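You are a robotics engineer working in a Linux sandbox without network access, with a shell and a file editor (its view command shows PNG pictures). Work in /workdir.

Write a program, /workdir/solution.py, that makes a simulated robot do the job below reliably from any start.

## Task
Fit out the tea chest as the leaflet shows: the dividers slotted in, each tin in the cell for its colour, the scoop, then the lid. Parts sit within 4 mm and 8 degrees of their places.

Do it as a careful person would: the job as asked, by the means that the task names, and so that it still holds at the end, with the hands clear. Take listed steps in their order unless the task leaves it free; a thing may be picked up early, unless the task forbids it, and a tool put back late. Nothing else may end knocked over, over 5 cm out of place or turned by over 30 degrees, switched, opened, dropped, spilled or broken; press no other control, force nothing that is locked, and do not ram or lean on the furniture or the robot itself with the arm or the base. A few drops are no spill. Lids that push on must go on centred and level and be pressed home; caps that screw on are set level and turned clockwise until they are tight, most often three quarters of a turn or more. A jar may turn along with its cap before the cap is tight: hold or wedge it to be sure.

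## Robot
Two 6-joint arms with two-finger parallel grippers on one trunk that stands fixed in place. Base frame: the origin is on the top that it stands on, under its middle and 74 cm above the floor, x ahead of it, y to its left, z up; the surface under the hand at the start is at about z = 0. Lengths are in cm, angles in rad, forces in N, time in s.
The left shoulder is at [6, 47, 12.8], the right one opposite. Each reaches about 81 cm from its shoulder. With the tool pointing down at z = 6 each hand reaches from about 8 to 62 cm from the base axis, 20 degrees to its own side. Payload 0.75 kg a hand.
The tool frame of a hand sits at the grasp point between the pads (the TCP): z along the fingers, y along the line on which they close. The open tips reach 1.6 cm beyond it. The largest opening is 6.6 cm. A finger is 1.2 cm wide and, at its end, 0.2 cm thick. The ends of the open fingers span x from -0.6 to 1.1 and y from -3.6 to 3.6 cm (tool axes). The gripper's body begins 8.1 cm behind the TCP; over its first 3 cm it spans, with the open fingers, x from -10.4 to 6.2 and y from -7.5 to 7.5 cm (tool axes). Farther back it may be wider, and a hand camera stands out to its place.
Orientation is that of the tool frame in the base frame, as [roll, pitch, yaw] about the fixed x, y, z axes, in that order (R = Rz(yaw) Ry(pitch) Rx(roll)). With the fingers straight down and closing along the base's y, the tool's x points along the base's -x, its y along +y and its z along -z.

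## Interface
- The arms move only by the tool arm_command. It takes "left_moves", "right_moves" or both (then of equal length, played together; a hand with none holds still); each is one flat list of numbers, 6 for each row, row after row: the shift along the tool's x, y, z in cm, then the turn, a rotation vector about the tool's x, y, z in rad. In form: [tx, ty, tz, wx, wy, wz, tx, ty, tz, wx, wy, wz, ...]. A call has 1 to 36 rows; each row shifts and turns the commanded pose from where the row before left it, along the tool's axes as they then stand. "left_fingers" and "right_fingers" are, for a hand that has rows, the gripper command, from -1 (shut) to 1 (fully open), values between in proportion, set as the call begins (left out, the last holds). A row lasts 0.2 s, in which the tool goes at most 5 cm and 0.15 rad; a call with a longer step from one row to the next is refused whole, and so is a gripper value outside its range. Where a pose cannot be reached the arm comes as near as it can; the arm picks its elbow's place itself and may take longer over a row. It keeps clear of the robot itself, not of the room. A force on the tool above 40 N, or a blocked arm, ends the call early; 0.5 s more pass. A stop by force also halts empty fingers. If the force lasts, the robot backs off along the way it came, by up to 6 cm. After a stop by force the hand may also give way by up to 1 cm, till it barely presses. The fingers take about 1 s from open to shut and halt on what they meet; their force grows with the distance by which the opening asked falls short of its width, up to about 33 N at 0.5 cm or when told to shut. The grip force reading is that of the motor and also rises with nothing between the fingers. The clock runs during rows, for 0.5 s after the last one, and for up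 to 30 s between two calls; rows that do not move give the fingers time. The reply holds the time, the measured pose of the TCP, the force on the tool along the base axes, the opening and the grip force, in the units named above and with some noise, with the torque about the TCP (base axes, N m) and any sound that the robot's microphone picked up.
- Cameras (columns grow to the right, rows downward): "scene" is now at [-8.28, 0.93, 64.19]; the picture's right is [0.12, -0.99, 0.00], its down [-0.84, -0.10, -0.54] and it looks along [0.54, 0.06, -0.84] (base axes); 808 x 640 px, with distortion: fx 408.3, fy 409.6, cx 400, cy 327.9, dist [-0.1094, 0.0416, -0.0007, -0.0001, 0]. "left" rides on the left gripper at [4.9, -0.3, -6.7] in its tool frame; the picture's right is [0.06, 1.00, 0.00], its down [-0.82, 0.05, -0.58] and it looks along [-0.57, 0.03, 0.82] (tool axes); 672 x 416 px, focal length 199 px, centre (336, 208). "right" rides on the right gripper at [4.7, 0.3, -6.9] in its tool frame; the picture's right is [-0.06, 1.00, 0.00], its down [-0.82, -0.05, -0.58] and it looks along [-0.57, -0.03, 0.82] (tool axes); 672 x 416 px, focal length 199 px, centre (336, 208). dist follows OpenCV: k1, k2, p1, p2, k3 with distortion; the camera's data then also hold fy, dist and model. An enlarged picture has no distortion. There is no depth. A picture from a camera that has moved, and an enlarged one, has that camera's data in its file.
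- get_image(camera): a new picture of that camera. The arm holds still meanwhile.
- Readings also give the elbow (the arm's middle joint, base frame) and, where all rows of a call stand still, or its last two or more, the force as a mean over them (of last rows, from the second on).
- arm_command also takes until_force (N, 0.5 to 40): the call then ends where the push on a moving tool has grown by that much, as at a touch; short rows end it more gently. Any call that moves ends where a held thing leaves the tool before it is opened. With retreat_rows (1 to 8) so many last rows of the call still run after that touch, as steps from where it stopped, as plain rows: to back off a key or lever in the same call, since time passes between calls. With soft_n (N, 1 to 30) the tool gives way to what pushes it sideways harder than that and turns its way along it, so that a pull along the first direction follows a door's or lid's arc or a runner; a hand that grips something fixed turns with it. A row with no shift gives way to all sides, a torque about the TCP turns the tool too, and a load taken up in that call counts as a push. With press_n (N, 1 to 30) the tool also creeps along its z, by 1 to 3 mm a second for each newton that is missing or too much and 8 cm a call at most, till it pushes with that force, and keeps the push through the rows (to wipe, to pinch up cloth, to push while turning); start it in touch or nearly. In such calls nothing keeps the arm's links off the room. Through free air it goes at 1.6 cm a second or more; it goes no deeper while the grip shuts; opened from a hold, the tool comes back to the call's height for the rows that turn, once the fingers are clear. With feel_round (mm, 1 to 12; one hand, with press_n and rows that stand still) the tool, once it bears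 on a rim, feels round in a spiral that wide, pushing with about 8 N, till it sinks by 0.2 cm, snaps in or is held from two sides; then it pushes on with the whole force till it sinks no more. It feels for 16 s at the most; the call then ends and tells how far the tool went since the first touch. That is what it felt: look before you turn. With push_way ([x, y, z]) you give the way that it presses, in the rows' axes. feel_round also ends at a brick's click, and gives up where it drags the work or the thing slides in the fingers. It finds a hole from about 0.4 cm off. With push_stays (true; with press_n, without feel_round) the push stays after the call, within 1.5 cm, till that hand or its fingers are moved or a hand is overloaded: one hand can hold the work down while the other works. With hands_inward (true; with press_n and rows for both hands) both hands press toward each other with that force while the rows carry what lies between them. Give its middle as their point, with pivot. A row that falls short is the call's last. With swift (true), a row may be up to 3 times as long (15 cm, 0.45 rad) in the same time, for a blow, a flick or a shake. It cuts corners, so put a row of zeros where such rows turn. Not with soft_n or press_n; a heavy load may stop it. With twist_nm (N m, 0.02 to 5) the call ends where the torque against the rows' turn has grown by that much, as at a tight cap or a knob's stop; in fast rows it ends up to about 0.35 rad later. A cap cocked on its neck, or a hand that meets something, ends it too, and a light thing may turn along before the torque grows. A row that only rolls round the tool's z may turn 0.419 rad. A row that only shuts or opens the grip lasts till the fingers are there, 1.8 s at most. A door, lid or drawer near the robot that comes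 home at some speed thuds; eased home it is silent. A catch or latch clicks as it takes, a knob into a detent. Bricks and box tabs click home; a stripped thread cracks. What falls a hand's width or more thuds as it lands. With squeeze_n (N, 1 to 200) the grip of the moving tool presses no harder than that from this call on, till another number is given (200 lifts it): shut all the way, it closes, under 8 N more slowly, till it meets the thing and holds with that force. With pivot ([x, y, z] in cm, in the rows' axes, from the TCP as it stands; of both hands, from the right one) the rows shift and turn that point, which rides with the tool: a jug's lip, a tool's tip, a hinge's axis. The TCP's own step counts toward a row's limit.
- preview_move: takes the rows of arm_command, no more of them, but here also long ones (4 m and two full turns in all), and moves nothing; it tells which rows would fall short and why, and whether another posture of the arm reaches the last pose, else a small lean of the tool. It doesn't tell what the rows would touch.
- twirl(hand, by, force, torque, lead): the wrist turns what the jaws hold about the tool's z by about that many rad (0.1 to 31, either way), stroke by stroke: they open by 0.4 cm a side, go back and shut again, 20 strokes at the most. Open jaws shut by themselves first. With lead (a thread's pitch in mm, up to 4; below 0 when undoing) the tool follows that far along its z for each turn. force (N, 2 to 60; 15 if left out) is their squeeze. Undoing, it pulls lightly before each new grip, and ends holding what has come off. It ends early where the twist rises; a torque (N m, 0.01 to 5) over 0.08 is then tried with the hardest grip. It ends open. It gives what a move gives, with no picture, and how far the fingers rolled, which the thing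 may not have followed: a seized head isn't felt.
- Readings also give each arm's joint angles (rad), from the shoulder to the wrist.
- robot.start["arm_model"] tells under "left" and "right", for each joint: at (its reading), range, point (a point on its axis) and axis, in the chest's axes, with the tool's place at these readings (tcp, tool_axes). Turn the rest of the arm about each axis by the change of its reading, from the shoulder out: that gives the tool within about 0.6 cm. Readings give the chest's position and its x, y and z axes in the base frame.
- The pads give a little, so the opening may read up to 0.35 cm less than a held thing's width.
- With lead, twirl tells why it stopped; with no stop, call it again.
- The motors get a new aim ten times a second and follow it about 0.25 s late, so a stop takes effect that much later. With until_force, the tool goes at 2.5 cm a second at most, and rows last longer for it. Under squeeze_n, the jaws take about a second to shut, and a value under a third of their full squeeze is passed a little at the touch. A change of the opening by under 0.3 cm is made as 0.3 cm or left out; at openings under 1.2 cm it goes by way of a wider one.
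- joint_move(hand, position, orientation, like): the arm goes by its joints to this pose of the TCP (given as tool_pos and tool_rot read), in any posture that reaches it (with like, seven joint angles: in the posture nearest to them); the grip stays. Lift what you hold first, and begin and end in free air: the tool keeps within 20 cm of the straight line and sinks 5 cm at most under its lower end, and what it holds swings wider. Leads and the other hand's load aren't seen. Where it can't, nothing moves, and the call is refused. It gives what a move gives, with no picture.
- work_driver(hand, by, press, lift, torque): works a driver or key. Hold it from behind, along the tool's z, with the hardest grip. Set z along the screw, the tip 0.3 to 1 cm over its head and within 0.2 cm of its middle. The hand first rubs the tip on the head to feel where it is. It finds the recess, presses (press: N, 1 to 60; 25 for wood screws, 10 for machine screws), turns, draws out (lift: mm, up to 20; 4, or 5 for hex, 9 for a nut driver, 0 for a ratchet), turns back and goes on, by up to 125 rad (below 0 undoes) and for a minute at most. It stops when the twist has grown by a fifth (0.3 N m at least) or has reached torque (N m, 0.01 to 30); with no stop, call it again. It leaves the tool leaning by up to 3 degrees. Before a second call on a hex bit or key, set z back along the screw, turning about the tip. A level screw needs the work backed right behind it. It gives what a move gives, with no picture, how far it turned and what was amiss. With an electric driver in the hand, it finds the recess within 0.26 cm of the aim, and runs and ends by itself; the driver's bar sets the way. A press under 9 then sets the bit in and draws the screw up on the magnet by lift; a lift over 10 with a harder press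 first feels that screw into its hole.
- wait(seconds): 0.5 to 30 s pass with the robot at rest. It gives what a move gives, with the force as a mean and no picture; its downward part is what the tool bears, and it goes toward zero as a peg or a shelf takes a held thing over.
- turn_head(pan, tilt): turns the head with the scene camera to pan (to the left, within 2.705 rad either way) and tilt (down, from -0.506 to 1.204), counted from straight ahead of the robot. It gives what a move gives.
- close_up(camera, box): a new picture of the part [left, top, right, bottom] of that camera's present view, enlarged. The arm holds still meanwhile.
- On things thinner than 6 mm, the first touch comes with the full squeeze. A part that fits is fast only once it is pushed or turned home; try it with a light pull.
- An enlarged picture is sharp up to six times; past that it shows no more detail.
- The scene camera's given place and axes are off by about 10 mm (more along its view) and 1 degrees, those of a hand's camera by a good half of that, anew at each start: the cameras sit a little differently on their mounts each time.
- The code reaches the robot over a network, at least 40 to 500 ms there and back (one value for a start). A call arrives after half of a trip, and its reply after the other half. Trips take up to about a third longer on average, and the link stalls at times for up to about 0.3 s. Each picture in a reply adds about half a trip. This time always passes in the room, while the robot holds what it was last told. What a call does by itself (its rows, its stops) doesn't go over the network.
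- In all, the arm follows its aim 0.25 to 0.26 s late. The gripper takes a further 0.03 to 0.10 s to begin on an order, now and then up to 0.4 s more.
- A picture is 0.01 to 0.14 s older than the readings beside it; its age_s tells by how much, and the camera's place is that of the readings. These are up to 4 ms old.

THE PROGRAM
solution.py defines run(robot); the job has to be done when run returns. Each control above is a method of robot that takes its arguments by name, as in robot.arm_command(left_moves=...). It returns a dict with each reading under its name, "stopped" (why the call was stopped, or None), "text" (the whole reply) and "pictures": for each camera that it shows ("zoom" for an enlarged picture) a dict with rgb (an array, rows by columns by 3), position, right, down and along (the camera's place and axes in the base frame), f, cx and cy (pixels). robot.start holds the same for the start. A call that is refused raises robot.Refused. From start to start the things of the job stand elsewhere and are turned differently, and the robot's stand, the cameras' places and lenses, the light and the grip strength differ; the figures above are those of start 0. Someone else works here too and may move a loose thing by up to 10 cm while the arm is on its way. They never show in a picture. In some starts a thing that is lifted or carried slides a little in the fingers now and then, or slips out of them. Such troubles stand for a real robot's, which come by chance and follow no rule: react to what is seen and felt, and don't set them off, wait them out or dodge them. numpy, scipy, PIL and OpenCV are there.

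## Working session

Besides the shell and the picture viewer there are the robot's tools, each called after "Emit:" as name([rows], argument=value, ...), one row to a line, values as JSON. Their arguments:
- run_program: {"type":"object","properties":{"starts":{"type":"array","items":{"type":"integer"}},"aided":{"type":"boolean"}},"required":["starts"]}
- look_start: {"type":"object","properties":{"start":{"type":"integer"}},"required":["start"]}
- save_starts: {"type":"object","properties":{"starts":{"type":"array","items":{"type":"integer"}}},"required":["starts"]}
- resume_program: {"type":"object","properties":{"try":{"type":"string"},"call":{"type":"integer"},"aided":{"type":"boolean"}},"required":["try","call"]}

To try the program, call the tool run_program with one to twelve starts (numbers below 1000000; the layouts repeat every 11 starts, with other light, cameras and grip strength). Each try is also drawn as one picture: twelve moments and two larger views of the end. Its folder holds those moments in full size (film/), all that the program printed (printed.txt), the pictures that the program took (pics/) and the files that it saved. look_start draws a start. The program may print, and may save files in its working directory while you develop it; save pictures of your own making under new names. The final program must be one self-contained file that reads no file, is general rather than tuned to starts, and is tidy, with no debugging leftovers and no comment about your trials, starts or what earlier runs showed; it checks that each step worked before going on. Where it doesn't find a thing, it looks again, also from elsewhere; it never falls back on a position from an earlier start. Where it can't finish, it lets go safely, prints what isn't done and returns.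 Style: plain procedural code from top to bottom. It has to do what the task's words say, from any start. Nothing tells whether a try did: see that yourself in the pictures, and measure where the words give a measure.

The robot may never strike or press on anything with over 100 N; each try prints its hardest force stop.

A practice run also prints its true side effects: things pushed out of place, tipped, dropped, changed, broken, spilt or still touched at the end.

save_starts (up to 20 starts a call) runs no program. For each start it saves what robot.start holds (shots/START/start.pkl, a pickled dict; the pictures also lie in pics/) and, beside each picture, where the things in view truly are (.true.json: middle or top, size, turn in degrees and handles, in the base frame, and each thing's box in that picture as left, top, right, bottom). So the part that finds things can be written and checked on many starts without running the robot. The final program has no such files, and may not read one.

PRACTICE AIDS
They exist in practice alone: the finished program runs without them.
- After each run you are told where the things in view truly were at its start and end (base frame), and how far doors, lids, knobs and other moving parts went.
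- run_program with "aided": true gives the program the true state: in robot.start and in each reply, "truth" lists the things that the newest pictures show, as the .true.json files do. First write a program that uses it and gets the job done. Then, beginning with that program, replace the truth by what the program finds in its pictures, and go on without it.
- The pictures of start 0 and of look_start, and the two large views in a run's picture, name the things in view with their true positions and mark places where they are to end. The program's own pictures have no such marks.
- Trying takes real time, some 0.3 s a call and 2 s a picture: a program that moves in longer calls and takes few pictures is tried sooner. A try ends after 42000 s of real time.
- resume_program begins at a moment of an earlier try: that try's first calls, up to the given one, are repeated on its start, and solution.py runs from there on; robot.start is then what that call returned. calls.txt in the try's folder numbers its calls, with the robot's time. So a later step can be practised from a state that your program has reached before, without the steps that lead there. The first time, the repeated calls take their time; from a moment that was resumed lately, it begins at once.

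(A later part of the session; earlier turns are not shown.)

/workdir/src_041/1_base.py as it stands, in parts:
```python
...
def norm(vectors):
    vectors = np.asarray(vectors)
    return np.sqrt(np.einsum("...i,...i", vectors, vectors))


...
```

Emit:
run_program(starts=[71,72,73,74,75,76,77,78,79,80,81])

```text
start 71: the program ran to its end; ended at 1289 s after 782 calls; force stops 0; side effects: none; picture: runs/041_start71/film.png
truly, at the start (base frame, cm): short divider middle [41.4, -13.3, 2.9], turned 22.0 degrees; short divider middle [43.0, -17.4, 2.9], turned 22.0 degrees; short divider middle [44.7, -21.4, 2.9], turned 22.0 degrees; short divider middle [46.3, -25.5, 2.9], turned 22.0 degrees; long divider middle [44.5, 12.1, 2.9], turned -102.0 degrees; black tea tin middle [28.9, 51.0, 3.1], turned 69.0 degrees; green tea tin middle [52.2, 41.2, 3.1], turned 28.0 degrees; red tea tin middle [45.9, 29.5, 3.1], turned 122.0 degrees; yellow tea tin middle [38.2, 29.8, 3.1], turned -77.0 degrees; blue tea tin middle [11.2, 15.7, 3.1], turned -139.0 degrees; white tea tin middle [29.3, 36.0, 3.1], turned -55.0 degrees; purple tea tin middle [21.2, 50.0, 3.1], turned -98.0 degrees; orange tea tin middle [44.3, 41.7, 3.1], turned 83.0 degrees; tea scoop middle [43.6, -3.2, 1.0], turned -93.0 degrees; chest lid middle [19.7, -22.3, 2.7], turned 81.0 degrees; tea chest middle [30.5, 10.0, 3.0], turned -90.0 degrees
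truly, at the end (base frame, cm): short divider middle [30.5, 2.4, 2.7], turned 0.0 degrees; short divider middle [30.5, 7.6, 2.7], turned 0.0 degrees; short divider middle [30.5, 12.8, 2.7], turned 0.0 degrees; short divider middle [30.5, 18.0, 2.7], turned 0.0 degrees; long divider middle [30.5, 12.4, 2.7], turned -90.0 degrees; black tea tin middle [33.1, 20.7, 4.1], turned 23.0 degrees; green tea tin middle [33.2, 15.4, 4.1], turned -1.0 degrees; red tea tin middle [33.2, 10.1, 4.1], turned 105.0 degrees; yellow tea tin middle [33.3, 5.0, 4.1], turned -77.0 degrees; blue tea tin middle [28.0, 20.7, 4.1], turned -109.0 degrees; white tea tin middle [28.0, 15.5, 4.1], turned -68.0 degrees; purple tea tin middle [27.9, 10.1, 4.1], turned -158.0 degrees; orange tea tin middle [27.9, 5.1, 4.1], turned 67.0 degrees; tea scoop middle [30.5, -0.3, 2.0], turned -89.0 degrees; chest lid middle [30.6, 10.2, 7.7], turned -90.0 degrees; divider stand middle [43.9, -19.9, 1.2], turned -69.0 degrees
trying again: the green tin is not where it was

start 72: the program ran to its end; ended at 1313 s after 843 calls; force stops 0; side effects: none; picture: runs/041_start72/film.png
truly, at the start (base frame, cm): short divider middle [43.7, -23.5, 2.9], turned 7.0 degrees; short divider middle [44.2, -27.9, 2.9], turned 7.0 degrees; short divider middle [44.7, -32.3, 2.9], turned 7.0 degrees; short divider middle [45.2, -36.7, 2.9], turned 7.0 degrees; long divider middle [46.0, 1.6, 2.9], turned -83.0 degrees; black tea tin middle [30.7, 35.9, 3.1], turned -98.0 degrees; green tea tin middle [20.2, 36.4, 3.1], turned -31.0 degrees; red tea tin middle [32.2, 25.3, 3.1], turned 126.0 degrees; yellow tea tin middle [58.5, 21.6, 3.1], turned 169.0 degrees; blue tea tin middle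 [43.4, 27.0, 3.1], turned 85.0 degrees; white tea tin middle [45.8, 19.0, 3.1], turned -131.0 degrees; purple tea tin middle [18.0, 8.8, 3.1], turned -180.0 degrees; orange tea tin middle [41.3, 45.5, 3.1], turned -65.0 degrees; tea scoop middle [45.2, -14.1, 1.0], turned -82.0 degrees; chest lid middle [22.6, -24.4, 2.7], turned 1.0 degrees; tea chest middle [30.5, 0.0, 3.0], turned -90.0 degrees
truly, at the end (base frame, cm): short divider middle [30.6, 7.8, 2.7], turned 0.0 degrees; short divider middle [30.6, 2.6, 2.7], turned 0.0 degrees; short divider middle [30.6, -2.6, 2.7], turned 0.0 degrees; short divider middle [30.6, -7.8, 2.7], turned 0.0 degrees; long divider middle [30.6, 2.1, 2.7], turned -90.0 degrees; black tea tin middle [33.3, 10.4, 4.1], turned -128.0 degrees; green tea tin middle [33.3, 5.2, 4.1], turned -47.0 degrees; red tea tin middle [33.2, 0.0, 4.1], turned 111.0 degrees; yellow tea tin middle [33.0, -5.1, 4.1], turned 165.0 degrees; blue tea tin middle [28.0, 10.5, 4.1], turned 68.0 degrees; white tea tin middle [27.9, 5.1, 4.1], turned -146.0 degrees; purple tea tin middle [28.0, 0.0, 4.1], turned -149.0 degrees; orange tea tin middle [28.1, -5.1, 4.1], turned -96.0 degrees; tea scoop middle [30.6, -10.4, 2.0], turned -90.0 degrees; chest lid middle [30.6, 0.0, 7.7], turned 90.0 degrees; divider stand middle [44.4, -30.3, 1.2], turned -84.0 degrees

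start 73: the program ran to its end; ended at 978 s after 679 calls; force stops 0; side effects: none; picture: runs/041_start73/film.png
truly, at the start (base frame, cm): short divider middle [45.4, -19.8, 2.9], turned -7.0 degrees; short divider middle [44.9, -24.2, 2.9], turned -7.0 degrees; short divider middle [44.3, -28.6, 2.9], turned -7.0 degrees; short divider middle [43.7, -32.9, 2.9], turned -7.0 degrees; long divider middle [46.4, 0.9, 2.9], turned -79.0 degrees; black tea tin middle [50.6, 31.5, 3.1], turned -126.0 degrees; green tea tin middle [13.2, 30.6, 3.1], turned 23.0 degrees; red tea tin middle [32.7, 21.6, 3.1], turned 5.0 degrees; yellow tea tin middle [17.0, -2.8, 3.1], turned 126.0 degrees; blue tea tin middle [38.9, 32.7, 3.1], turned 141.0 degrees; white tea tin middle [6.6, 10.7, 3.1], turned 36.0 degrees; purple tea tin middle [26.1, 23.2, 3.1], turned 170.0 degrees; orange tea tin middle [40.9, 43.9, 3.1], turned 119.0 degrees; tea scoop middle [44.5, -14.0, 1.0], turned -90.0 degrees; chest lid middle [25.7, -34.9, 2.7], turned -67.0 degrees; tea chest middle [30.5, 0.0, 3.0], turned -90.0 degrees
truly, at the end (base frame, cm): short divider middle [30.5, 7.8, 2.7], turned 0.0 degrees; short divider middle [30.6, 2.6, 2.7], turned 0.0 degrees; short divider middle [30.6, -2.6, 2.7], turned 0.0 degrees; short divider middle [30.6, -7.8, 2.7], turned 0.0 degrees; long divider middle [30.6, 2.1, 2.7], turned -90.0 degrees; black tea tin middle [33.3, 10.5, 4.1], turned -146.0 degrees; green tea tin middle [33.1, 5.2, 4.1], turned 36.0 degrees; red tea tin middle [33.2, 0.0, 4.1], turned 6.0 degrees; yellow tea tin middle [33.2, -5.3, 4.1], turned 81.0 degrees; blue tea tin middle [28.0, 10.5, 4.1], turned 123.0 degrees; white tea tin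 middle [27.9, 5.3, 4.1], turned 65.0 degrees; purple tea tin middle [27.9, -0.1, 4.1], turned 169.0 degrees; orange tea tin middle [28.0, -5.2, 4.1], turned 89.0 degrees; tea scoop middle [30.5, -10.4, 2.0], turned -91.0 degrees; chest lid middle [30.5, 0.0, 7.7], turned 90.0 degrees; divider stand middle [44.5, -26.7, 1.2], turned -99.0 degrees
trying again: stopped in row 6 (left hand): the held thing left the tool; the commanded pose is now the measured one
the black tin has slipped out of the fingers

start 74: the program ran to its end; ended at 838 s after 712 calls; force stops 0; side effects: none; picture: runs/041_start74/film.png
truly, at the start (base frame, cm): short divider middle [42.5, -28.9, 2.9], turned -14.0 degrees; short divider middle [41.4, -33.2, 2.9], turned -14.0 degrees; short divider middle [40.4, -37.5, 2.9], turned -14.0 degrees; short divider middle [39.4, -41.7, 2.9], turned -14.0 degrees; long divider middle [42.4, -2.2, 2.9], turned -98.0 degrees; black tea tin middle [48.7, 24.3, 3.1], turned 62.0 degrees; green tea tin middle [26.5, 41.5, 3.1], turned -97.0 degrees; red tea tin middle [11.0, 7.0, 3.1], turned -66.0 degrees; yellow tea tin middle [35.5, 17.3, 3.1], turned 39.0 degrees; blue tea tin middle [6.2, 28.4, 3.1], turned -76.0 degrees; white tea tin middle [37.0, 27.9, 3.1], turned 166.0 degrees; purple tea tin middle [23.0, 19.2, 3.1], turned 75.0 degrees; orange tea tin middle [10.0, 21.1, 3.1], turned -175.0 degrees; tea scoop middle [38.0, -19.6, 1.0], turned -107.0 degrees; chest lid middle [17.9, -27.7, 2.7], turned -1.0 degrees; tea chest middle [25.5, -5.0, 3.0], turned -90.0 degrees
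truly, at the end (base frame, cm): short divider middle [25.6, -12.9, 2.7], turned 0.0 degrees; short divider middle [25.6, -7.7, 2.7], turned 0.0 degrees; short divider middle [25.6, -2.5, 2.7], turned 0.0 degrees; short divider middle [25.6, 2.7, 2.7], turned 0.0 degrees; long divider middle [25.6, -3.0, 2.7], turned -90.0 degrees; black tea tin middle [28.3, 5.3, 4.1], turned 15.0 degrees; green tea tin middle [28.2, 0.0, 4.1], turned -126.0 degrees; red tea tin middle [28.3, -5.0, 4.1], turned -35.0 degrees; yellow tea tin middle [28.1, -10.2, 4.1], turned 53.0 degrees; blue tea tin middle [23.0, 5.3, 4.1], turned -32.0 degrees; white tea tin middle [22.9, 0.1, 4.1], turned 148.0 degrees; purple tea tin middle [22.9, -5.1, 4.1], turned 89.0 degrees; orange tea tin middle [23.0, -10.3, 4.1], turned -131.0 degrees; tea scoop middle [25.7, -15.5, 2.0], turned -90.0 degrees; chest lid middle [25.5, -5.1, 7.7], turned 90.0 degrees; divider stand middle [40.8, -35.6, 1.2], turned -105.0 degrees

start 75: the program ran to its end; ended at 883 s after 690 calls; force stops 0; side effects: none; picture: runs/041_start75/film.png
truly, at the start (base frame, cm): short divider middle [41.6, -22.6, 2.9], turned -1.0 degrees; short divider middle [41.5, -27.0, 2.9], turned -1.0 degrees; short divider middle [41.4, -31.4, 2.9], turned -1.0 degrees; short divider middle [41.4, -35.8, 2.9], turned -1.0 degrees; long divider middle [46.5, 2.8, 2.9], turned -65.0 degrees; black tea tin middle [35.2, 39.9, 3.1], turned 53.0 degrees; green tea tin middle [20.3, 26.2, 3.1], turned -113.0 degrees; red tea tin middle [42.8, 29.9, 3.1], turned -86.0 degrees; yellow tea tin middle [31.0, 31.7, 3.1], turned 136.0 degrees; blue tea tin middle [48.5, 17.3, 3.1], turned -178.0 degrees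; white tea tin middle [50.9, 25.1, 3.1], turned 23.0 degrees; purple tea tin middle [27.3, 47.8, 3.1], turned -48.0 degrees; orange tea tin middle [11.1, 31.4, 3.1], turned 126.0 degrees; tea scoop middle [45.8, -14.8, 1.0], turned -95.0 degrees; chest lid middle [17.7, -25.1, 2.7], turned 170.0 degrees; tea chest middle [30.5, 0.0, 3.0], turned -90.0 degrees
truly, at the end (base frame, cm): short divider middle [30.5, 7.7, 2.7], turned 0.0 degrees; short divider middle [30.5, 2.5, 2.7], turned 0.0 degrees; short divider middle [30.5, -2.7, 2.7], turned 0.0 degrees; short divider middle [30.5, -7.9, 2.7], turned 0.0 degrees; long divider middle [30.5, 2.1, 2.7], turned -90.0 degrees; black tea tin middle [33.2, 10.4, 4.1], turned 24.0 degrees; green tea tin middle [33.1, 5.1, 4.1], turned -98.0 degrees; red tea tin middle [33.1, -0.1, 4.1], turned -101.0 degrees; yellow tea tin middle [33.2, -5.4, 4.1], turned 136.0 degrees; blue tea tin middle [28.0, 10.3, 4.1], turned -178.0 degrees; white tea tin middle [28.0, 5.1, 4.1], turned 10.0 degrees; purple tea tin middle [27.9, -0.1, 4.1], turned -92.0 degrees; orange tea tin middle [28.0, -5.1, 4.1], turned 170.0 degrees; tea scoop middle [30.5, -10.5, 2.0], turned -91.0 degrees; chest lid middle [30.5, 0.0, 7.7], turned -90.0 degrees; divider stand middle [41.4, -29.5, 1.2], turned -92.0 degrees

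start 76: the program ran to its end; ended at 798 s after 659 calls; force stops 0; side effects: none; picture: runs/041_start76/film.png
truly, at the start (base frame, cm): short divider middle [44.0, -25.2, 2.9], turned -19.0 degrees; short divider middle [42.5, -29.4, 2.9], turned -19.0 degrees; short divider middle [41.1, -33.5, 2.9], turned -19.0 degrees; short divider middle [39.7, -37.7, 2.9], turned -19.0 degrees; long divider middle [46.0, 5.8, 2.9], turned -99.0 degrees; black tea tin middle [27.0, 21.1, 3.1], turned 26.0 degrees; green tea tin middle [23.1, 44.0, 3.1], turned -73.0 degrees; red tea tin middle [11.9, 4.3, 3.1], turned -117.0 degrees; yellow tea tin middle [40.3, 23.6, 3.1], turned -58.0 degrees; blue tea tin middle [50.5, 29.8, 3.1], turned -85.0 degrees; white tea tin middle [20.7, 32.8, 3.1], turned 88.0 degrees; purple tea tin middle [58.9, 30.1, 3.1], turned -150.0 degrees; orange tea tin middle [37.8, 40.3, 3.1], turned -60.0 degrees; tea scoop middle [45.4, -10.8, 1.0], turned -93.0 degrees; chest lid middle [18.7, -27.1, 2.7], turned 0.0 degrees; tea chest middle [30.5, 0.0, 3.0], turned -90.0 degrees
truly, at the end (base frame, cm): short divider middle [30.6, -7.8, 2.7], turned 0.0 degrees; short divider middle [30.5, -2.6, 2.7], turned 0.0 degrees; short divider middle [30.5, 2.5, 2.7], turned 0.0 degrees; short divider middle [30.5, 7.8, 2.7], turned 0.0 degrees; long divider middle [30.5, 2.1, 2.7], turned -90.0 degrees; black tea tin middle [33.2, 10.3, 4.1], turned 26.0 degrees; green tea tin middle [33.1, 5.2, 4.1], turned -102.0 degrees; red tea tin middle [33.1, -0.1, 4.1], turned -56.0 degrees; yellow tea tin middle [33.2, -5.1, 4.1], turned -59.0 degrees; blue tea tin middle [28.0, 10.4, 4.1], turned -116.0 degrees; white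 tea tin middle [27.8, 5.0, 4.1], turned 88.0 degrees; purple tea tin middle [27.9, 0.0, 4.1], turned 167.0 degrees; orange tea tin middle [28.2, -5.1, 4.1], turned -75.0 degrees; tea scoop middle [30.5, -10.5, 2.0], turned -90.0 degrees; chest lid middle [30.5, 0.0, 7.7], turned 90.0 degrees; divider stand middle [41.7, -31.5, 1.2], turned -112.0 degrees

start 77: the program ran to its end; ended at 1241 s after 792 calls; force stops 0; side effects: none; picture: runs/041_start77/film.png
truly, at the start (base frame, cm): short divider middle [43.8, -10.9, 2.9], turned 2.0 degrees; short divider middle [43.9, -15.3, 2.9], turned 2.0 degrees; short divider middle [44.0, -19.7, 2.9], turned 2.0 degrees; short divider middle [44.1, -24.1, 2.9], turned 2.0 degrees; long divider middle [45.6, 12.5, 2.9], turned -79.0 degrees; black tea tin middle [36.9, 61.3, 3.1], turned -42.0 degrees; green tea tin middle [42.4, 38.8, 3.1], turned -24.0 degrees; red tea tin middle [43.7, 30.9, 3.1], turned 131.0 degrees; yellow tea tin middle [12.9, 28.2, 3.1], turned -177.0 degrees; blue tea tin middle [29.7, 34.0, 3.1], turned 61.0 degrees; white tea tin middle [54.8, 40.9, 3.1], turned -14.0 degrees; purple tea tin middle [39.2, 50.1, 3.1], turned -91.0 degrees; orange tea tin middle [29.4, 50.2, 3.1], turned 143.0 degrees; tea scoop middle [45.3, -4.8, 1.0], turned -103.0 degrees; chest lid middle [20.5, -22.6, 2.7], turned -122.0 degrees; tea chest middle [30.5, 10.0, 3.0], turned -90.0 degrees
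truly, at the end (base frame, cm): short divider middle [30.6, 17.9, 2.7], turned 0.0 degrees; short divider middle [30.5, 12.7, 2.7], turned 0.0 degrees; short divider middle [30.5, 7.5, 2.7], turned 0.0 degrees; short divider middle [30.5, 2.3, 2.7], turned 0.0 degrees; long divider middle [30.5, 12.2, 2.7], turned -90.0 degrees; black tea tin middle [33.1, 20.4, 4.1], turned -102.0 degrees; green tea tin middle [33.3, 15.4, 4.1], turned -54.0 degrees; red tea tin middle [33.3, 10.1, 4.1], turned 117.0 degrees; yellow tea tin middle [33.1, 4.8, 4.1], turned -131.0 degrees; blue tea tin middle [28.0, 20.5, 4.1], turned 46.0 degrees; white tea tin middle [28.0, 15.3, 4.1], turned -44.0 degrees; purple tea tin middle [27.9, 10.1, 4.1], turned -141.0 degrees; orange tea tin middle [27.9, 5.0, 4.1], turned 116.0 degrees; tea scoop middle [30.4, -0.4, 2.0], turned -90.0 degrees; chest lid middle [30.6, 10.1, 7.7], turned 90.0 degrees; divider stand middle [43.9, -17.7, 1.2], turned -90.0 degrees

start 78: the program ran to its end; ended at 947 s after 770 calls; force stops 0; side effects: none; picture: runs/041_start78/film.png
truly, at the start (base frame, cm): short divider middle [43.9, -25.1, 2.9], turned 5.0 degrees; short divider middle [44.2, -29.5, 2.9], turned 5.0 degrees; short divider middle [44.6, -33.9, 2.9], turned 5.0 degrees; short divider middle [44.9, -38.3, 2.9], turned 5.0 degrees; long divider middle [43.9, -4.4, 2.9], turned -84.0 degrees; black tea tin middle [22.5, 29.0, 3.1], turned 178.0 degrees; green tea tin middle [52.5, 17.2, 3.1], turned -175.0 degrees; red tea tin middle [32.5, 22.8, 3.1], turned 126.0 degrees; yellow tea tin middle [16.2, -6.9, 3.1], turned 7.0 degrees; blue tea tin middle [49.4, 26.1, 3.1], turned -155.0 degrees; white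 tea tin middle [31.6, 40.7, 3.1], turned 4.0 degrees; purple tea tin middle [18.7, 12.5, 3.1], turned 138.0 degrees; orange tea tin middle [41.4, 15.0, 3.1], turned 81.0 degrees; tea scoop middle [44.4, -19.0, 1.0], turned -90.0 degrees; chest lid middle [21.7, -31.4, 2.7], turned 168.0 degrees; tea chest middle [30.5, -5.0, 3.0], turned -90.0 degrees
truly, at the end (base frame, cm): short divider middle [30.5, 2.8, 2.7], turned 0.0 degrees; short divider middle [30.5, -2.4, 2.7], turned 0.0 degrees; short divider middle [30.5, -7.6, 2.7], turned 0.0 degrees; short divider middle [30.5, -12.8, 2.7], turned 0.0 degrees; long divider middle [30.5, -2.8, 2.7], turned -90.0 degrees; black tea tin middle [33.0, 5.3, 4.1], turned 177.0 degrees; green tea tin middle [33.0, 0.2, 4.1], turned -173.0 degrees; red tea tin middle [33.0, -5.1, 4.1], turned 126.0 degrees; yellow tea tin middle [33.1, -10.2, 4.1], turned -49.0 degrees; blue tea tin middle [28.0, 5.4, 4.1], turned -170.0 degrees; white tea tin middle [27.9, 0.2, 4.1], turned -25.0 degrees; purple tea tin middle [27.8, -4.9, 4.1], turned 169.0 degrees; orange tea tin middle [27.8, -10.0, 4.1], turned 95.0 degrees; tea scoop middle [30.7, -15.4, 2.0], turned -89.0 degrees; chest lid middle [30.5, -5.0, 7.7], turned -90.0 degrees; divider stand middle [44.4, -32.0, 1.2], turned -86.0 degrees
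trying again: the yellow tin is not where it was

start 79: the program ran to its end; ended at 893 s after 730 calls; force stops 0; side effects: none; picture: runs/041_start79/film.png
truly, at the start (base frame, cm): short divider middle [43.9, -23.0, 2.9], turned 2.0 degrees; short divider middle [44.1, -27.4, 2.9], turned 2.0 degrees; short divider middle [44.3, -31.8, 2.9], turned 2.0 degrees; short divider middle [44.4, -36.2, 2.9], turned 2.0 degrees; long divider middle [40.7, 3.4, 2.9], turned -91.0 degrees; black tea tin middle [29.8, 28.9, 3.1], turned 162.0 degrees; green tea tin middle [9.2, 24.1, 3.1], turned 23.0 degrees; red tea tin middle [56.7, 31.1, 3.1], turned 34.0 degrees; yellow tea tin middle [30.0, 20.2, 3.1], turned -144.0 degrees; blue tea tin middle [16.3, 3.0, 3.1], turned -38.0 degrees; white tea tin middle [16.2, 14.8, 3.1], turned -43.0 degrees; purple tea tin middle [42.4, 27.9, 3.1], turned -16.0 degrees; orange tea tin middle [53.5, 41.2, 3.1], turned -69.0 degrees; tea scoop middle [43.9, -13.9, 1.0], turned -83.0 degrees; chest lid middle [24.1, -37.7, 2.7], turned 120.0 degrees; tea chest middle [30.5, 0.0, 3.0], turned -90.0 degrees
truly, at the end (base frame, cm): short divider middle [30.5, 7.7, 2.7], turned 0.0 degrees; short divider middle [30.5, 2.6, 2.7], turned 0.0 degrees; short divider middle [30.5, -2.6, 2.7], turned 0.0 degrees; short divider middle [30.5, -7.8, 2.7], turned 0.0 degrees; long divider middle [30.5, 2.1, 2.7], turned -90.0 degrees; black tea tin middle [33.2, 10.4, 4.1], turned 162.0 degrees; green tea tin middle [33.1, 5.2, 4.1], turned 55.0 degrees; red tea tin middle [33.1, -0.1, 4.1], turned -4.0 degrees; yellow tea tin middle [33.2, -5.2, 4.1], turned -130.0 degrees; blue tea tin middle [27.9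, 10.6, 4.1], turned -9.0 degrees; white tea tin middle [27.9, 5.3, 4.1], turned -12.0 degrees; purple tea tin middle [28.0, -0.1, 4.1], turned -33.0 degrees; orange tea tin middle [28.1, -5.1, 4.1], turned -98.0 degrees; tea scoop middle [30.6, -10.4, 2.0], turned -90.0 degrees; chest lid middle [30.5, -0.1, 7.7], turned 90.0 degrees; divider stand middle [44.2, -29.8, 1.2], turned -88.0 degrees
trying again: the red tin is not where it was

start 80: the program ran to its end; ended at 1131 s after 705 calls; force stops 0; side effects: none; picture: runs/041_start80/film.png
truly, at the start (base frame, cm): short divider middle [47.9, -24.7, 2.9], turned -31.0 degrees; short divider middle [45.7, -28.5, 2.9], turned -31.0 degrees; short divider middle [43.4, -32.2, 2.9], turned -31.0 degrees; short divider middle [41.1, -36.0, 2.9], turned -31.0 degrees; long divider middle [44.3, -2.5, 2.9], turned -110.0 degrees; black tea tin middle [41.0, 33.8, 3.1], turned -142.0 degrees; green tea tin middle [20.3, 33.1, 3.1], turned -126.0 degrees; red tea tin middle [28.6, 36.2, 3.1], turned 77.0 degrees; yellow tea tin middle [10.1, 19.6, 3.1], turned 44.0 degrees; blue tea tin middle [24.6, 15.2, 3.1], turned -36.0 degrees; white tea tin middle [35.2, 23.4, 3.1], turned -37.0 degrees; purple tea tin middle [36.9, 14.9, 3.1], turned 13.0 degrees; orange tea tin middle [10.3, 7.4, 3.1], turned 148.0 degrees; tea scoop middle [16.6, -9.4, 1.0], turned -152.0 degrees; chest lid middle [24.9, -38.5, 2.7], turned -73.0 degrees; divider stand middle [44.5, -30.3, 1.2], turned -121.0 degrees
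truly, at the end (base frame, cm): short divider middle [30.5, -12.8, 2.7], turned 0.0 degrees; short divider middle [30.5, -7.6, 2.7], turned 0.0 degrees; short divider middle [30.5, -2.4, 2.7], turned 0.0 degrees; short divider middle [30.5, 2.8, 2.7], turned 0.0 degrees; long divider middle [30.5, -2.9, 2.7], turned -90.0 degrees; black tea tin middle [33.1, 5.4, 4.1], turned -171.0 degrees; green tea tin middle [33.1, 0.3, 4.1], turned -124.0 degrees; red tea tin middle [33.2, -5.0, 4.1], turned 61.0 degrees; yellow tea tin middle [33.1, -10.4, 4.1], turned 74.0 degrees; blue tea tin middle [27.9, 5.4, 4.1], turned -22.0 degrees; white tea tin middle [27.9, 0.4, 4.1], turned -37.0 degrees; purple tea tin middle [28.0, -5.1, 4.1], turned 13.0 degrees; orange tea tin middle [28.0, -10.2, 4.1], turned 58.0 degrees; tea scoop middle [30.5, -15.4, 2.0], turned -91.0 degrees; chest lid middle [30.5, -5.0, 7.7], turned -90.0 degrees; divider stand middle [44.6, -30.3, 1.2], turned -123.0 degrees

start 81: the program ran to its end; ended at 1289 s after 901 calls; force stops 0; side effects: none; picture: runs/041_start81/film.png
truly, at the start (base frame, cm): short divider middle [44.5, -9.8, 2.9], turned 2.0 degrees; short divider middle [44.6, -14.2, 2.9], turned 2.0 degrees; short divider middle [44.8, -18.6, 2.9], turned 2.0 degrees; short divider middle [44.9, -23.0, 2.9], turned 2.0 degrees; long divider middle [45.2, 5.0, 2.9], turned -103.0 degrees; black tea tin middle [45.8, 48.1, 3.1], turned 53.0 degrees; green tea tin middle [42.2, 33.8, 3.1], turned 172.0 degrees; red tea tin middle [20.1, 29.6, 3.1], turned -162.0 degrees; yellow tea tin middle [10.5, 15.9, 3.1], turned -111.0 degrees; blue tea tin middle [25.3, 42.3, 3.1], turned -167.0 degrees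; white tea tin middle [56.2, 40.6, 3.1], turned -136.0 degrees; purple tea tin middle [36.2, 56.2, 3.1], turned 127.0 degrees; orange tea tin middle [32.7, 34.3, 3.1], turned 109.0 degrees; tea scoop middle [43.9, -36.0, 1.0], turned -139.0 degrees; chest lid middle [26.2, -20.6, 2.7], turned -108.0 degrees; divider stand middle [44.7, -16.4, 1.2], turned -88.0 degrees
truly, at the end (base frame, cm): short divider middle [30.5, 17.9, 2.7], turned 0.0 degrees; short divider middle [30.5, 12.7, 2.7], turned 0.0 degrees; short divider middle [30.5, 7.6, 2.7], turned 0.0 degrees; short divider middle [30.5, 2.3, 2.7], turned 0.0 degrees; long divider middle [30.5, 12.3, 2.7], turned -90.0 degrees; black tea tin middle [33.2, 20.7, 4.1], turned 13.0 degrees; green tea tin middle [33.2, 15.3, 4.1], turned 143.0 degrees; red tea tin middle [33.1, 10.0, 4.1], turned -162.0 degrees; yellow tea tin middle [33.3, 4.9, 4.1], turned -65.0 degrees; blue tea tin middle [27.8, 20.5, 4.1], turned 163.0 degrees; white tea tin middle [27.8, 15.3, 4.1], turned -180.0 degrees; purple tea tin middle [27.8, 10.1, 4.1], turned 68.0 degrees; orange tea tin middle [28.0, 5.2, 4.1], turned 110.0 degrees; tea scoop middle [30.4, -0.3, 2.0], turned -90.0 degrees; chest lid middle [30.6, 10.0, 7.7], turned 90.0 degrees; lid middle [66.0, 62.0, 10.0], turned -78.0 degrees
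trying again: the yellow tin is not where it was
```

```bash
cd /workdir && ls runs/041_start73 | head; cat > dev/measure41.py <<'EOF'
import numpy as np
# end truths of run 041: 4 shorts, long, black, green, red, yellow, blue, white, purple, orange, scoop, lid
R = {
71:"30.5 2.4 30.5 7.6 30.5 12.8 30.5 18.0 30.5 12.4 33.1 20.7 33.2 15.4 33.2 10.1 33.3 5.0 28.0 20.7 28.0 15.5 27.9 10.1 27.9 5.1 30.5 -0.3 30.6 10.2",
72:"30.6 7.8 30.6 2.6 30.6 -2.6 30.6 -7.8 30.6 2.1 33.3 10.4 33.3 5.2 33.2 0 33.0 -5.1 28.0 10.5 27.9 5.1 28.0 0 28.1 -5.1 30.6 -10.4 30.6 0",
73:"30.5 7.8 30.6 2.6 30.6 -2.6 30.6 -7.8 30.6 2.1 33.3 10.5 33.1 5.2 33.2 0 33.2 -5.3 28.0 10.5 27.9 5.3 27.9 -0.1 28.0 -5.2 30.5 -10.4 30.5 0",
74:"25.6 -12.9 25.6 -7.7 25.6 -2.5 25.6 2.7 25.6 -3.0 28.3 5.3 28.2 0 28.3 -5.0 28.1 -10.2 23.0 5.3 22.9 0.1 22.9 -5.1 23.0 -10.3 25.7 -15.5 25.5 -5.1",
75:"30.5 7.7 30.5 2.5 30.5 -2.7 30.5 -7.9 30.5 2.1 33.2 10.4 33.1 5.1 33.1 -0.1 33.2 -5.4 28.0 10.3 28.0 5.1 27.9 -0.1 28.0 -5.1 30.5 -10.5 30.5 0",
76:"30.6 -7.8 30.5 -2.6 30.5 2.5 30.5 7.8 30.5 2.1 33.2 10.3 33.1 5.2 33.1 -0.1 33.2 -5.1 28.0 10.4 27.8 5.0 27.9 0 28.2 -5.1 30.5 -10.5 30.5 0",
77:"30.6 17.9 30.5 12.7 30.5 7.5 30.5 2.3 30.5 12.2 33.1 20.4 33.3 15.4 33.3 10.1 33.1 4.8 28.0 20.5 28.0 15.3 27.9 10.1 27.9 5.0 30.4 -0.4 30.6 10.1",
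78:"30.5 2.8 30.5 -2.4 30.5 -7.6 30.5 -12.8 30.5 -2.8 33.0 5.3 33.0 0.2 33.0 -5.1 33.1 -10.2 28.0 5.4 27.9 0.2 27.8 -4.9 27.8 -10.0 30.7 -15.4 30.5 -5.0",
79:"30.5 7.7 30.5 2.6 30.5 -2.6 30.5 -7.8 30.5 2.1 33.2 10.4 33.1 5.2 33.1 -0.1 33.2 -5.2 27.9 10.6 27.9 5.3 28.0 -0.1 28.1 -5.1 30.6 -10.4 30.5 -0.1",
80:"30.5 -12.8 30.5 -7.6 30.5 -2.4 30.5 2.8 30.5 -2.9 33.1 5.4 33.1 0.3 33.2 -5.0 33.1 -10.4 27.9 5.4 27.9 0.4 28.0 -5.1 28.0 -10.2 30.5 -15.4 30.5 -5.0",
81:"30.5 17.9 30.5 12.7 30.5 7.6 30.5 2.3 30.5 12.3 33.2 20.7 33.2 15.3 33.1 10.0 33.3 4.9 27.8 20.5 27.8 15.3 27.8 10.1 28.0 5.2 30.4 -0.3 30.6 10.0"}
want = np.array([(0,2.2),(2.6,10.42),(2.6,5.2),(2.6,0),(2.6,-5.2),(-2.6,10.42),(-2.6,5.2),(-2.6,0),(-2.6,-5.2),(0,-10.42),(0,0)])
names = "long black green red yellow blue white purple orange scoop lid".split()
for s, t in R.items():
    p = np.array(t.split(), float).reshape(-1, 2); c = p[:4].mean(0)
    e = np.linalg.norm(p[4:] - c - want, axis=1)
    print(s, 'chest', c.round(2), 'worst', names[e.argmax()], '%.1f mm' % (10 * e.max()))
EOF
python3 dev/measure41.py; python3 -c "
from PIL import Image
im=Image.open('runs/041_start73/film.png'); print(im.size); im.thumbnail((1400,1400)); im.convert('RGB').save('/tmp/film.jpg',quality=85)"
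```

```text
calls.txt
film
film.png
pics
printed.txt
solution.py
71 chest [30.5 10.2] worst yellow 2.0 mm
72 chest [30.6  0. ] worst yellow 2.2 mm
73 chest [30.58  0.  ] worst black 1.5 mm
74 chest [25.6 -5.1] worst yellow 1.4 mm
75 chest [30.5 -0.1] worst orange 2.2 mm
76 chest [ 3.052e+01 -3.000e-02] worst orange 3.0 mm
77 chest [30.52 10.1 ] worst green 2.0 mm
78 chest [30.5 -5. ] worst orange 2.2 mm
79 chest [ 3.05e+01 -2.00e-02] worst orange 2.4 mm
80 chest [30.5 -5. ] worst yellow 2.0 mm
81 chest [30.5  10.12] worst orange 2.9 mm
(1280, 1000)
```

View /tmp/film.jpg

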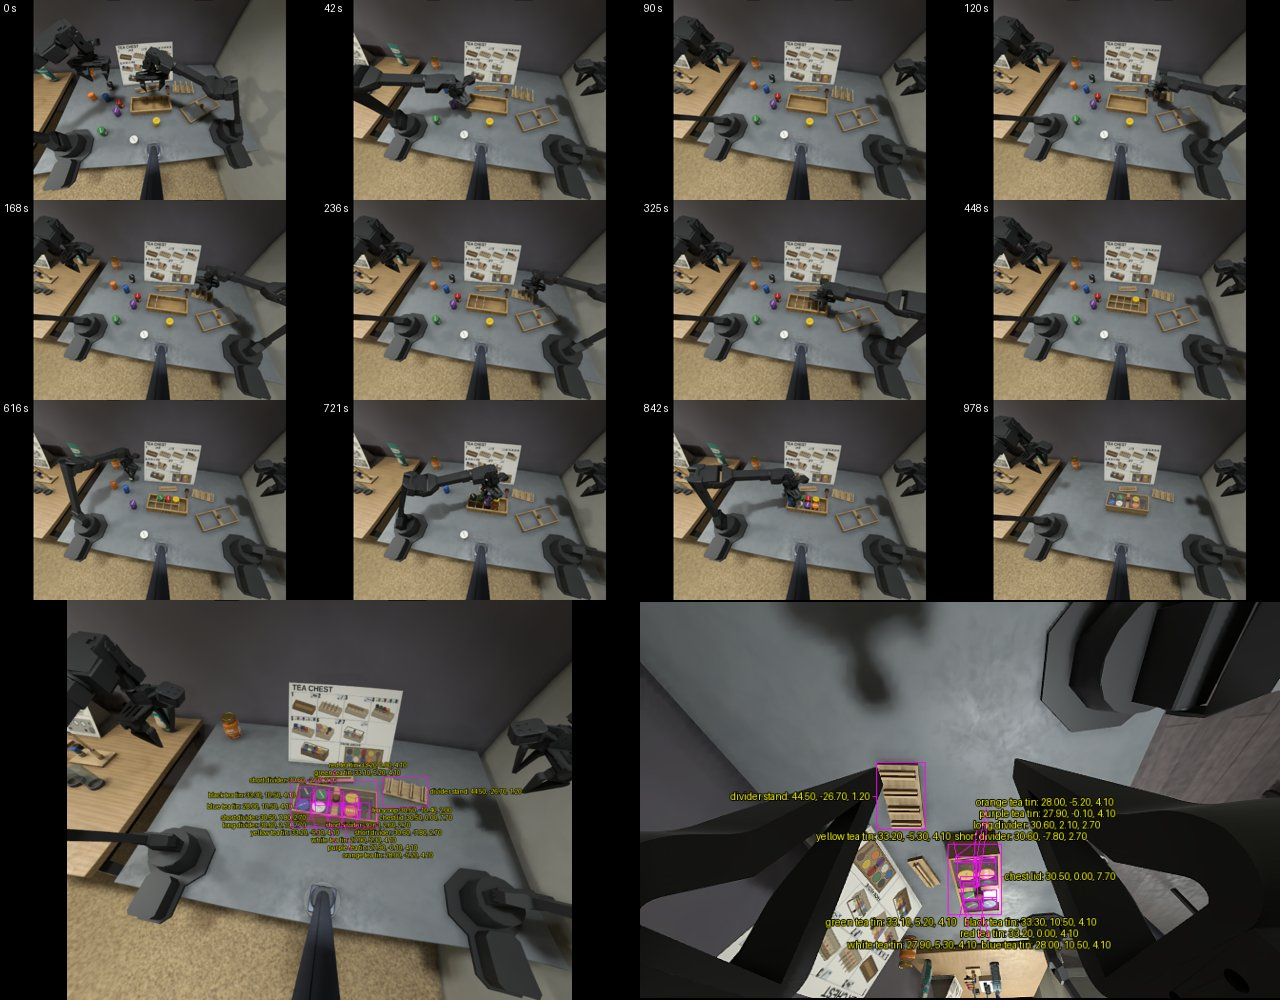

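```bash
cd /workdir && ls runs/041_start73/film runs/041_start73/pics | head -30; ls runs/041_start73/pics | wc -l; ls runs/041_start73/pics | tail -12; cat runs/041_start73/pics/$(ls runs/041_start73/pics | grep json | tail -1)
```

```text
runs/041_start73/film:
00_0s.png
01_42s.png
02_90s.png
03_120s.png
04_168s.png
05_236s.png
06_325s.png
07_448s.png
08_616s.png
09_721s.png
10_842s.png
11_978s.png

runs/041_start73/pics:
000_left.json
000_left.png
000_right.json
000_right.png
000_scene.json
000_scene.png
008_zoom.json
008_zoom.png
009_zoom.json
009_zoom.png
010_zoom.json
010_zoom.png
011_zoom.json
011_zoom.png
012_zoom.json
686
725_zoom.json
725_zoom.png
726_zoom.json
726_zoom.png
727_right.json
727_right.png
730_zoom.json
730_zoom.png
731_zoom.json
731_zoom.png
732_right.json
732_right.png
{"position": [33.48, -0.98, 20.28], "right": [-0.3373, -0.9414, 0.0131], "down": [-0.8528, 0.3114, 0.4193], "along": [-0.3988, 0.1302, -0.9077], "f": 199.3, "cx": 336.0, "cy": 208.0, "age_s": 0.03}
```

```bash
cd /workdir && cat > /tmp/mont.py <<'EOF'
import cv2, numpy as np, glob
tiles = []
for s in range(71, 82):
    im = cv2.imread(sorted(glob.glob('runs/041_start%d/film/*.png' % s))[-1])
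    h, w = im.shape[:2]
    c = im[int(h*0.17):int(h*0.62), int(w*0.30):int(w*0.72)]
    c = cv2.resize(c, (480, 408), interpolation=cv2.INTER_CUBIC)
    cv2.putText(c, str(s), (5, 22), 0, 0.7, (0, 255, 255), 2); tiles.append(c)
tiles.append(tiles[0] * 0)
cv2.imwrite('/tmp/m.jpg', np.vstack([np.hstack(tiles[i:i+4]) for i in (0, 4, 8)]), [1, 90]); print(h, w)
EOF
python3 /tmp/mont.py
```

```text
400 640
```

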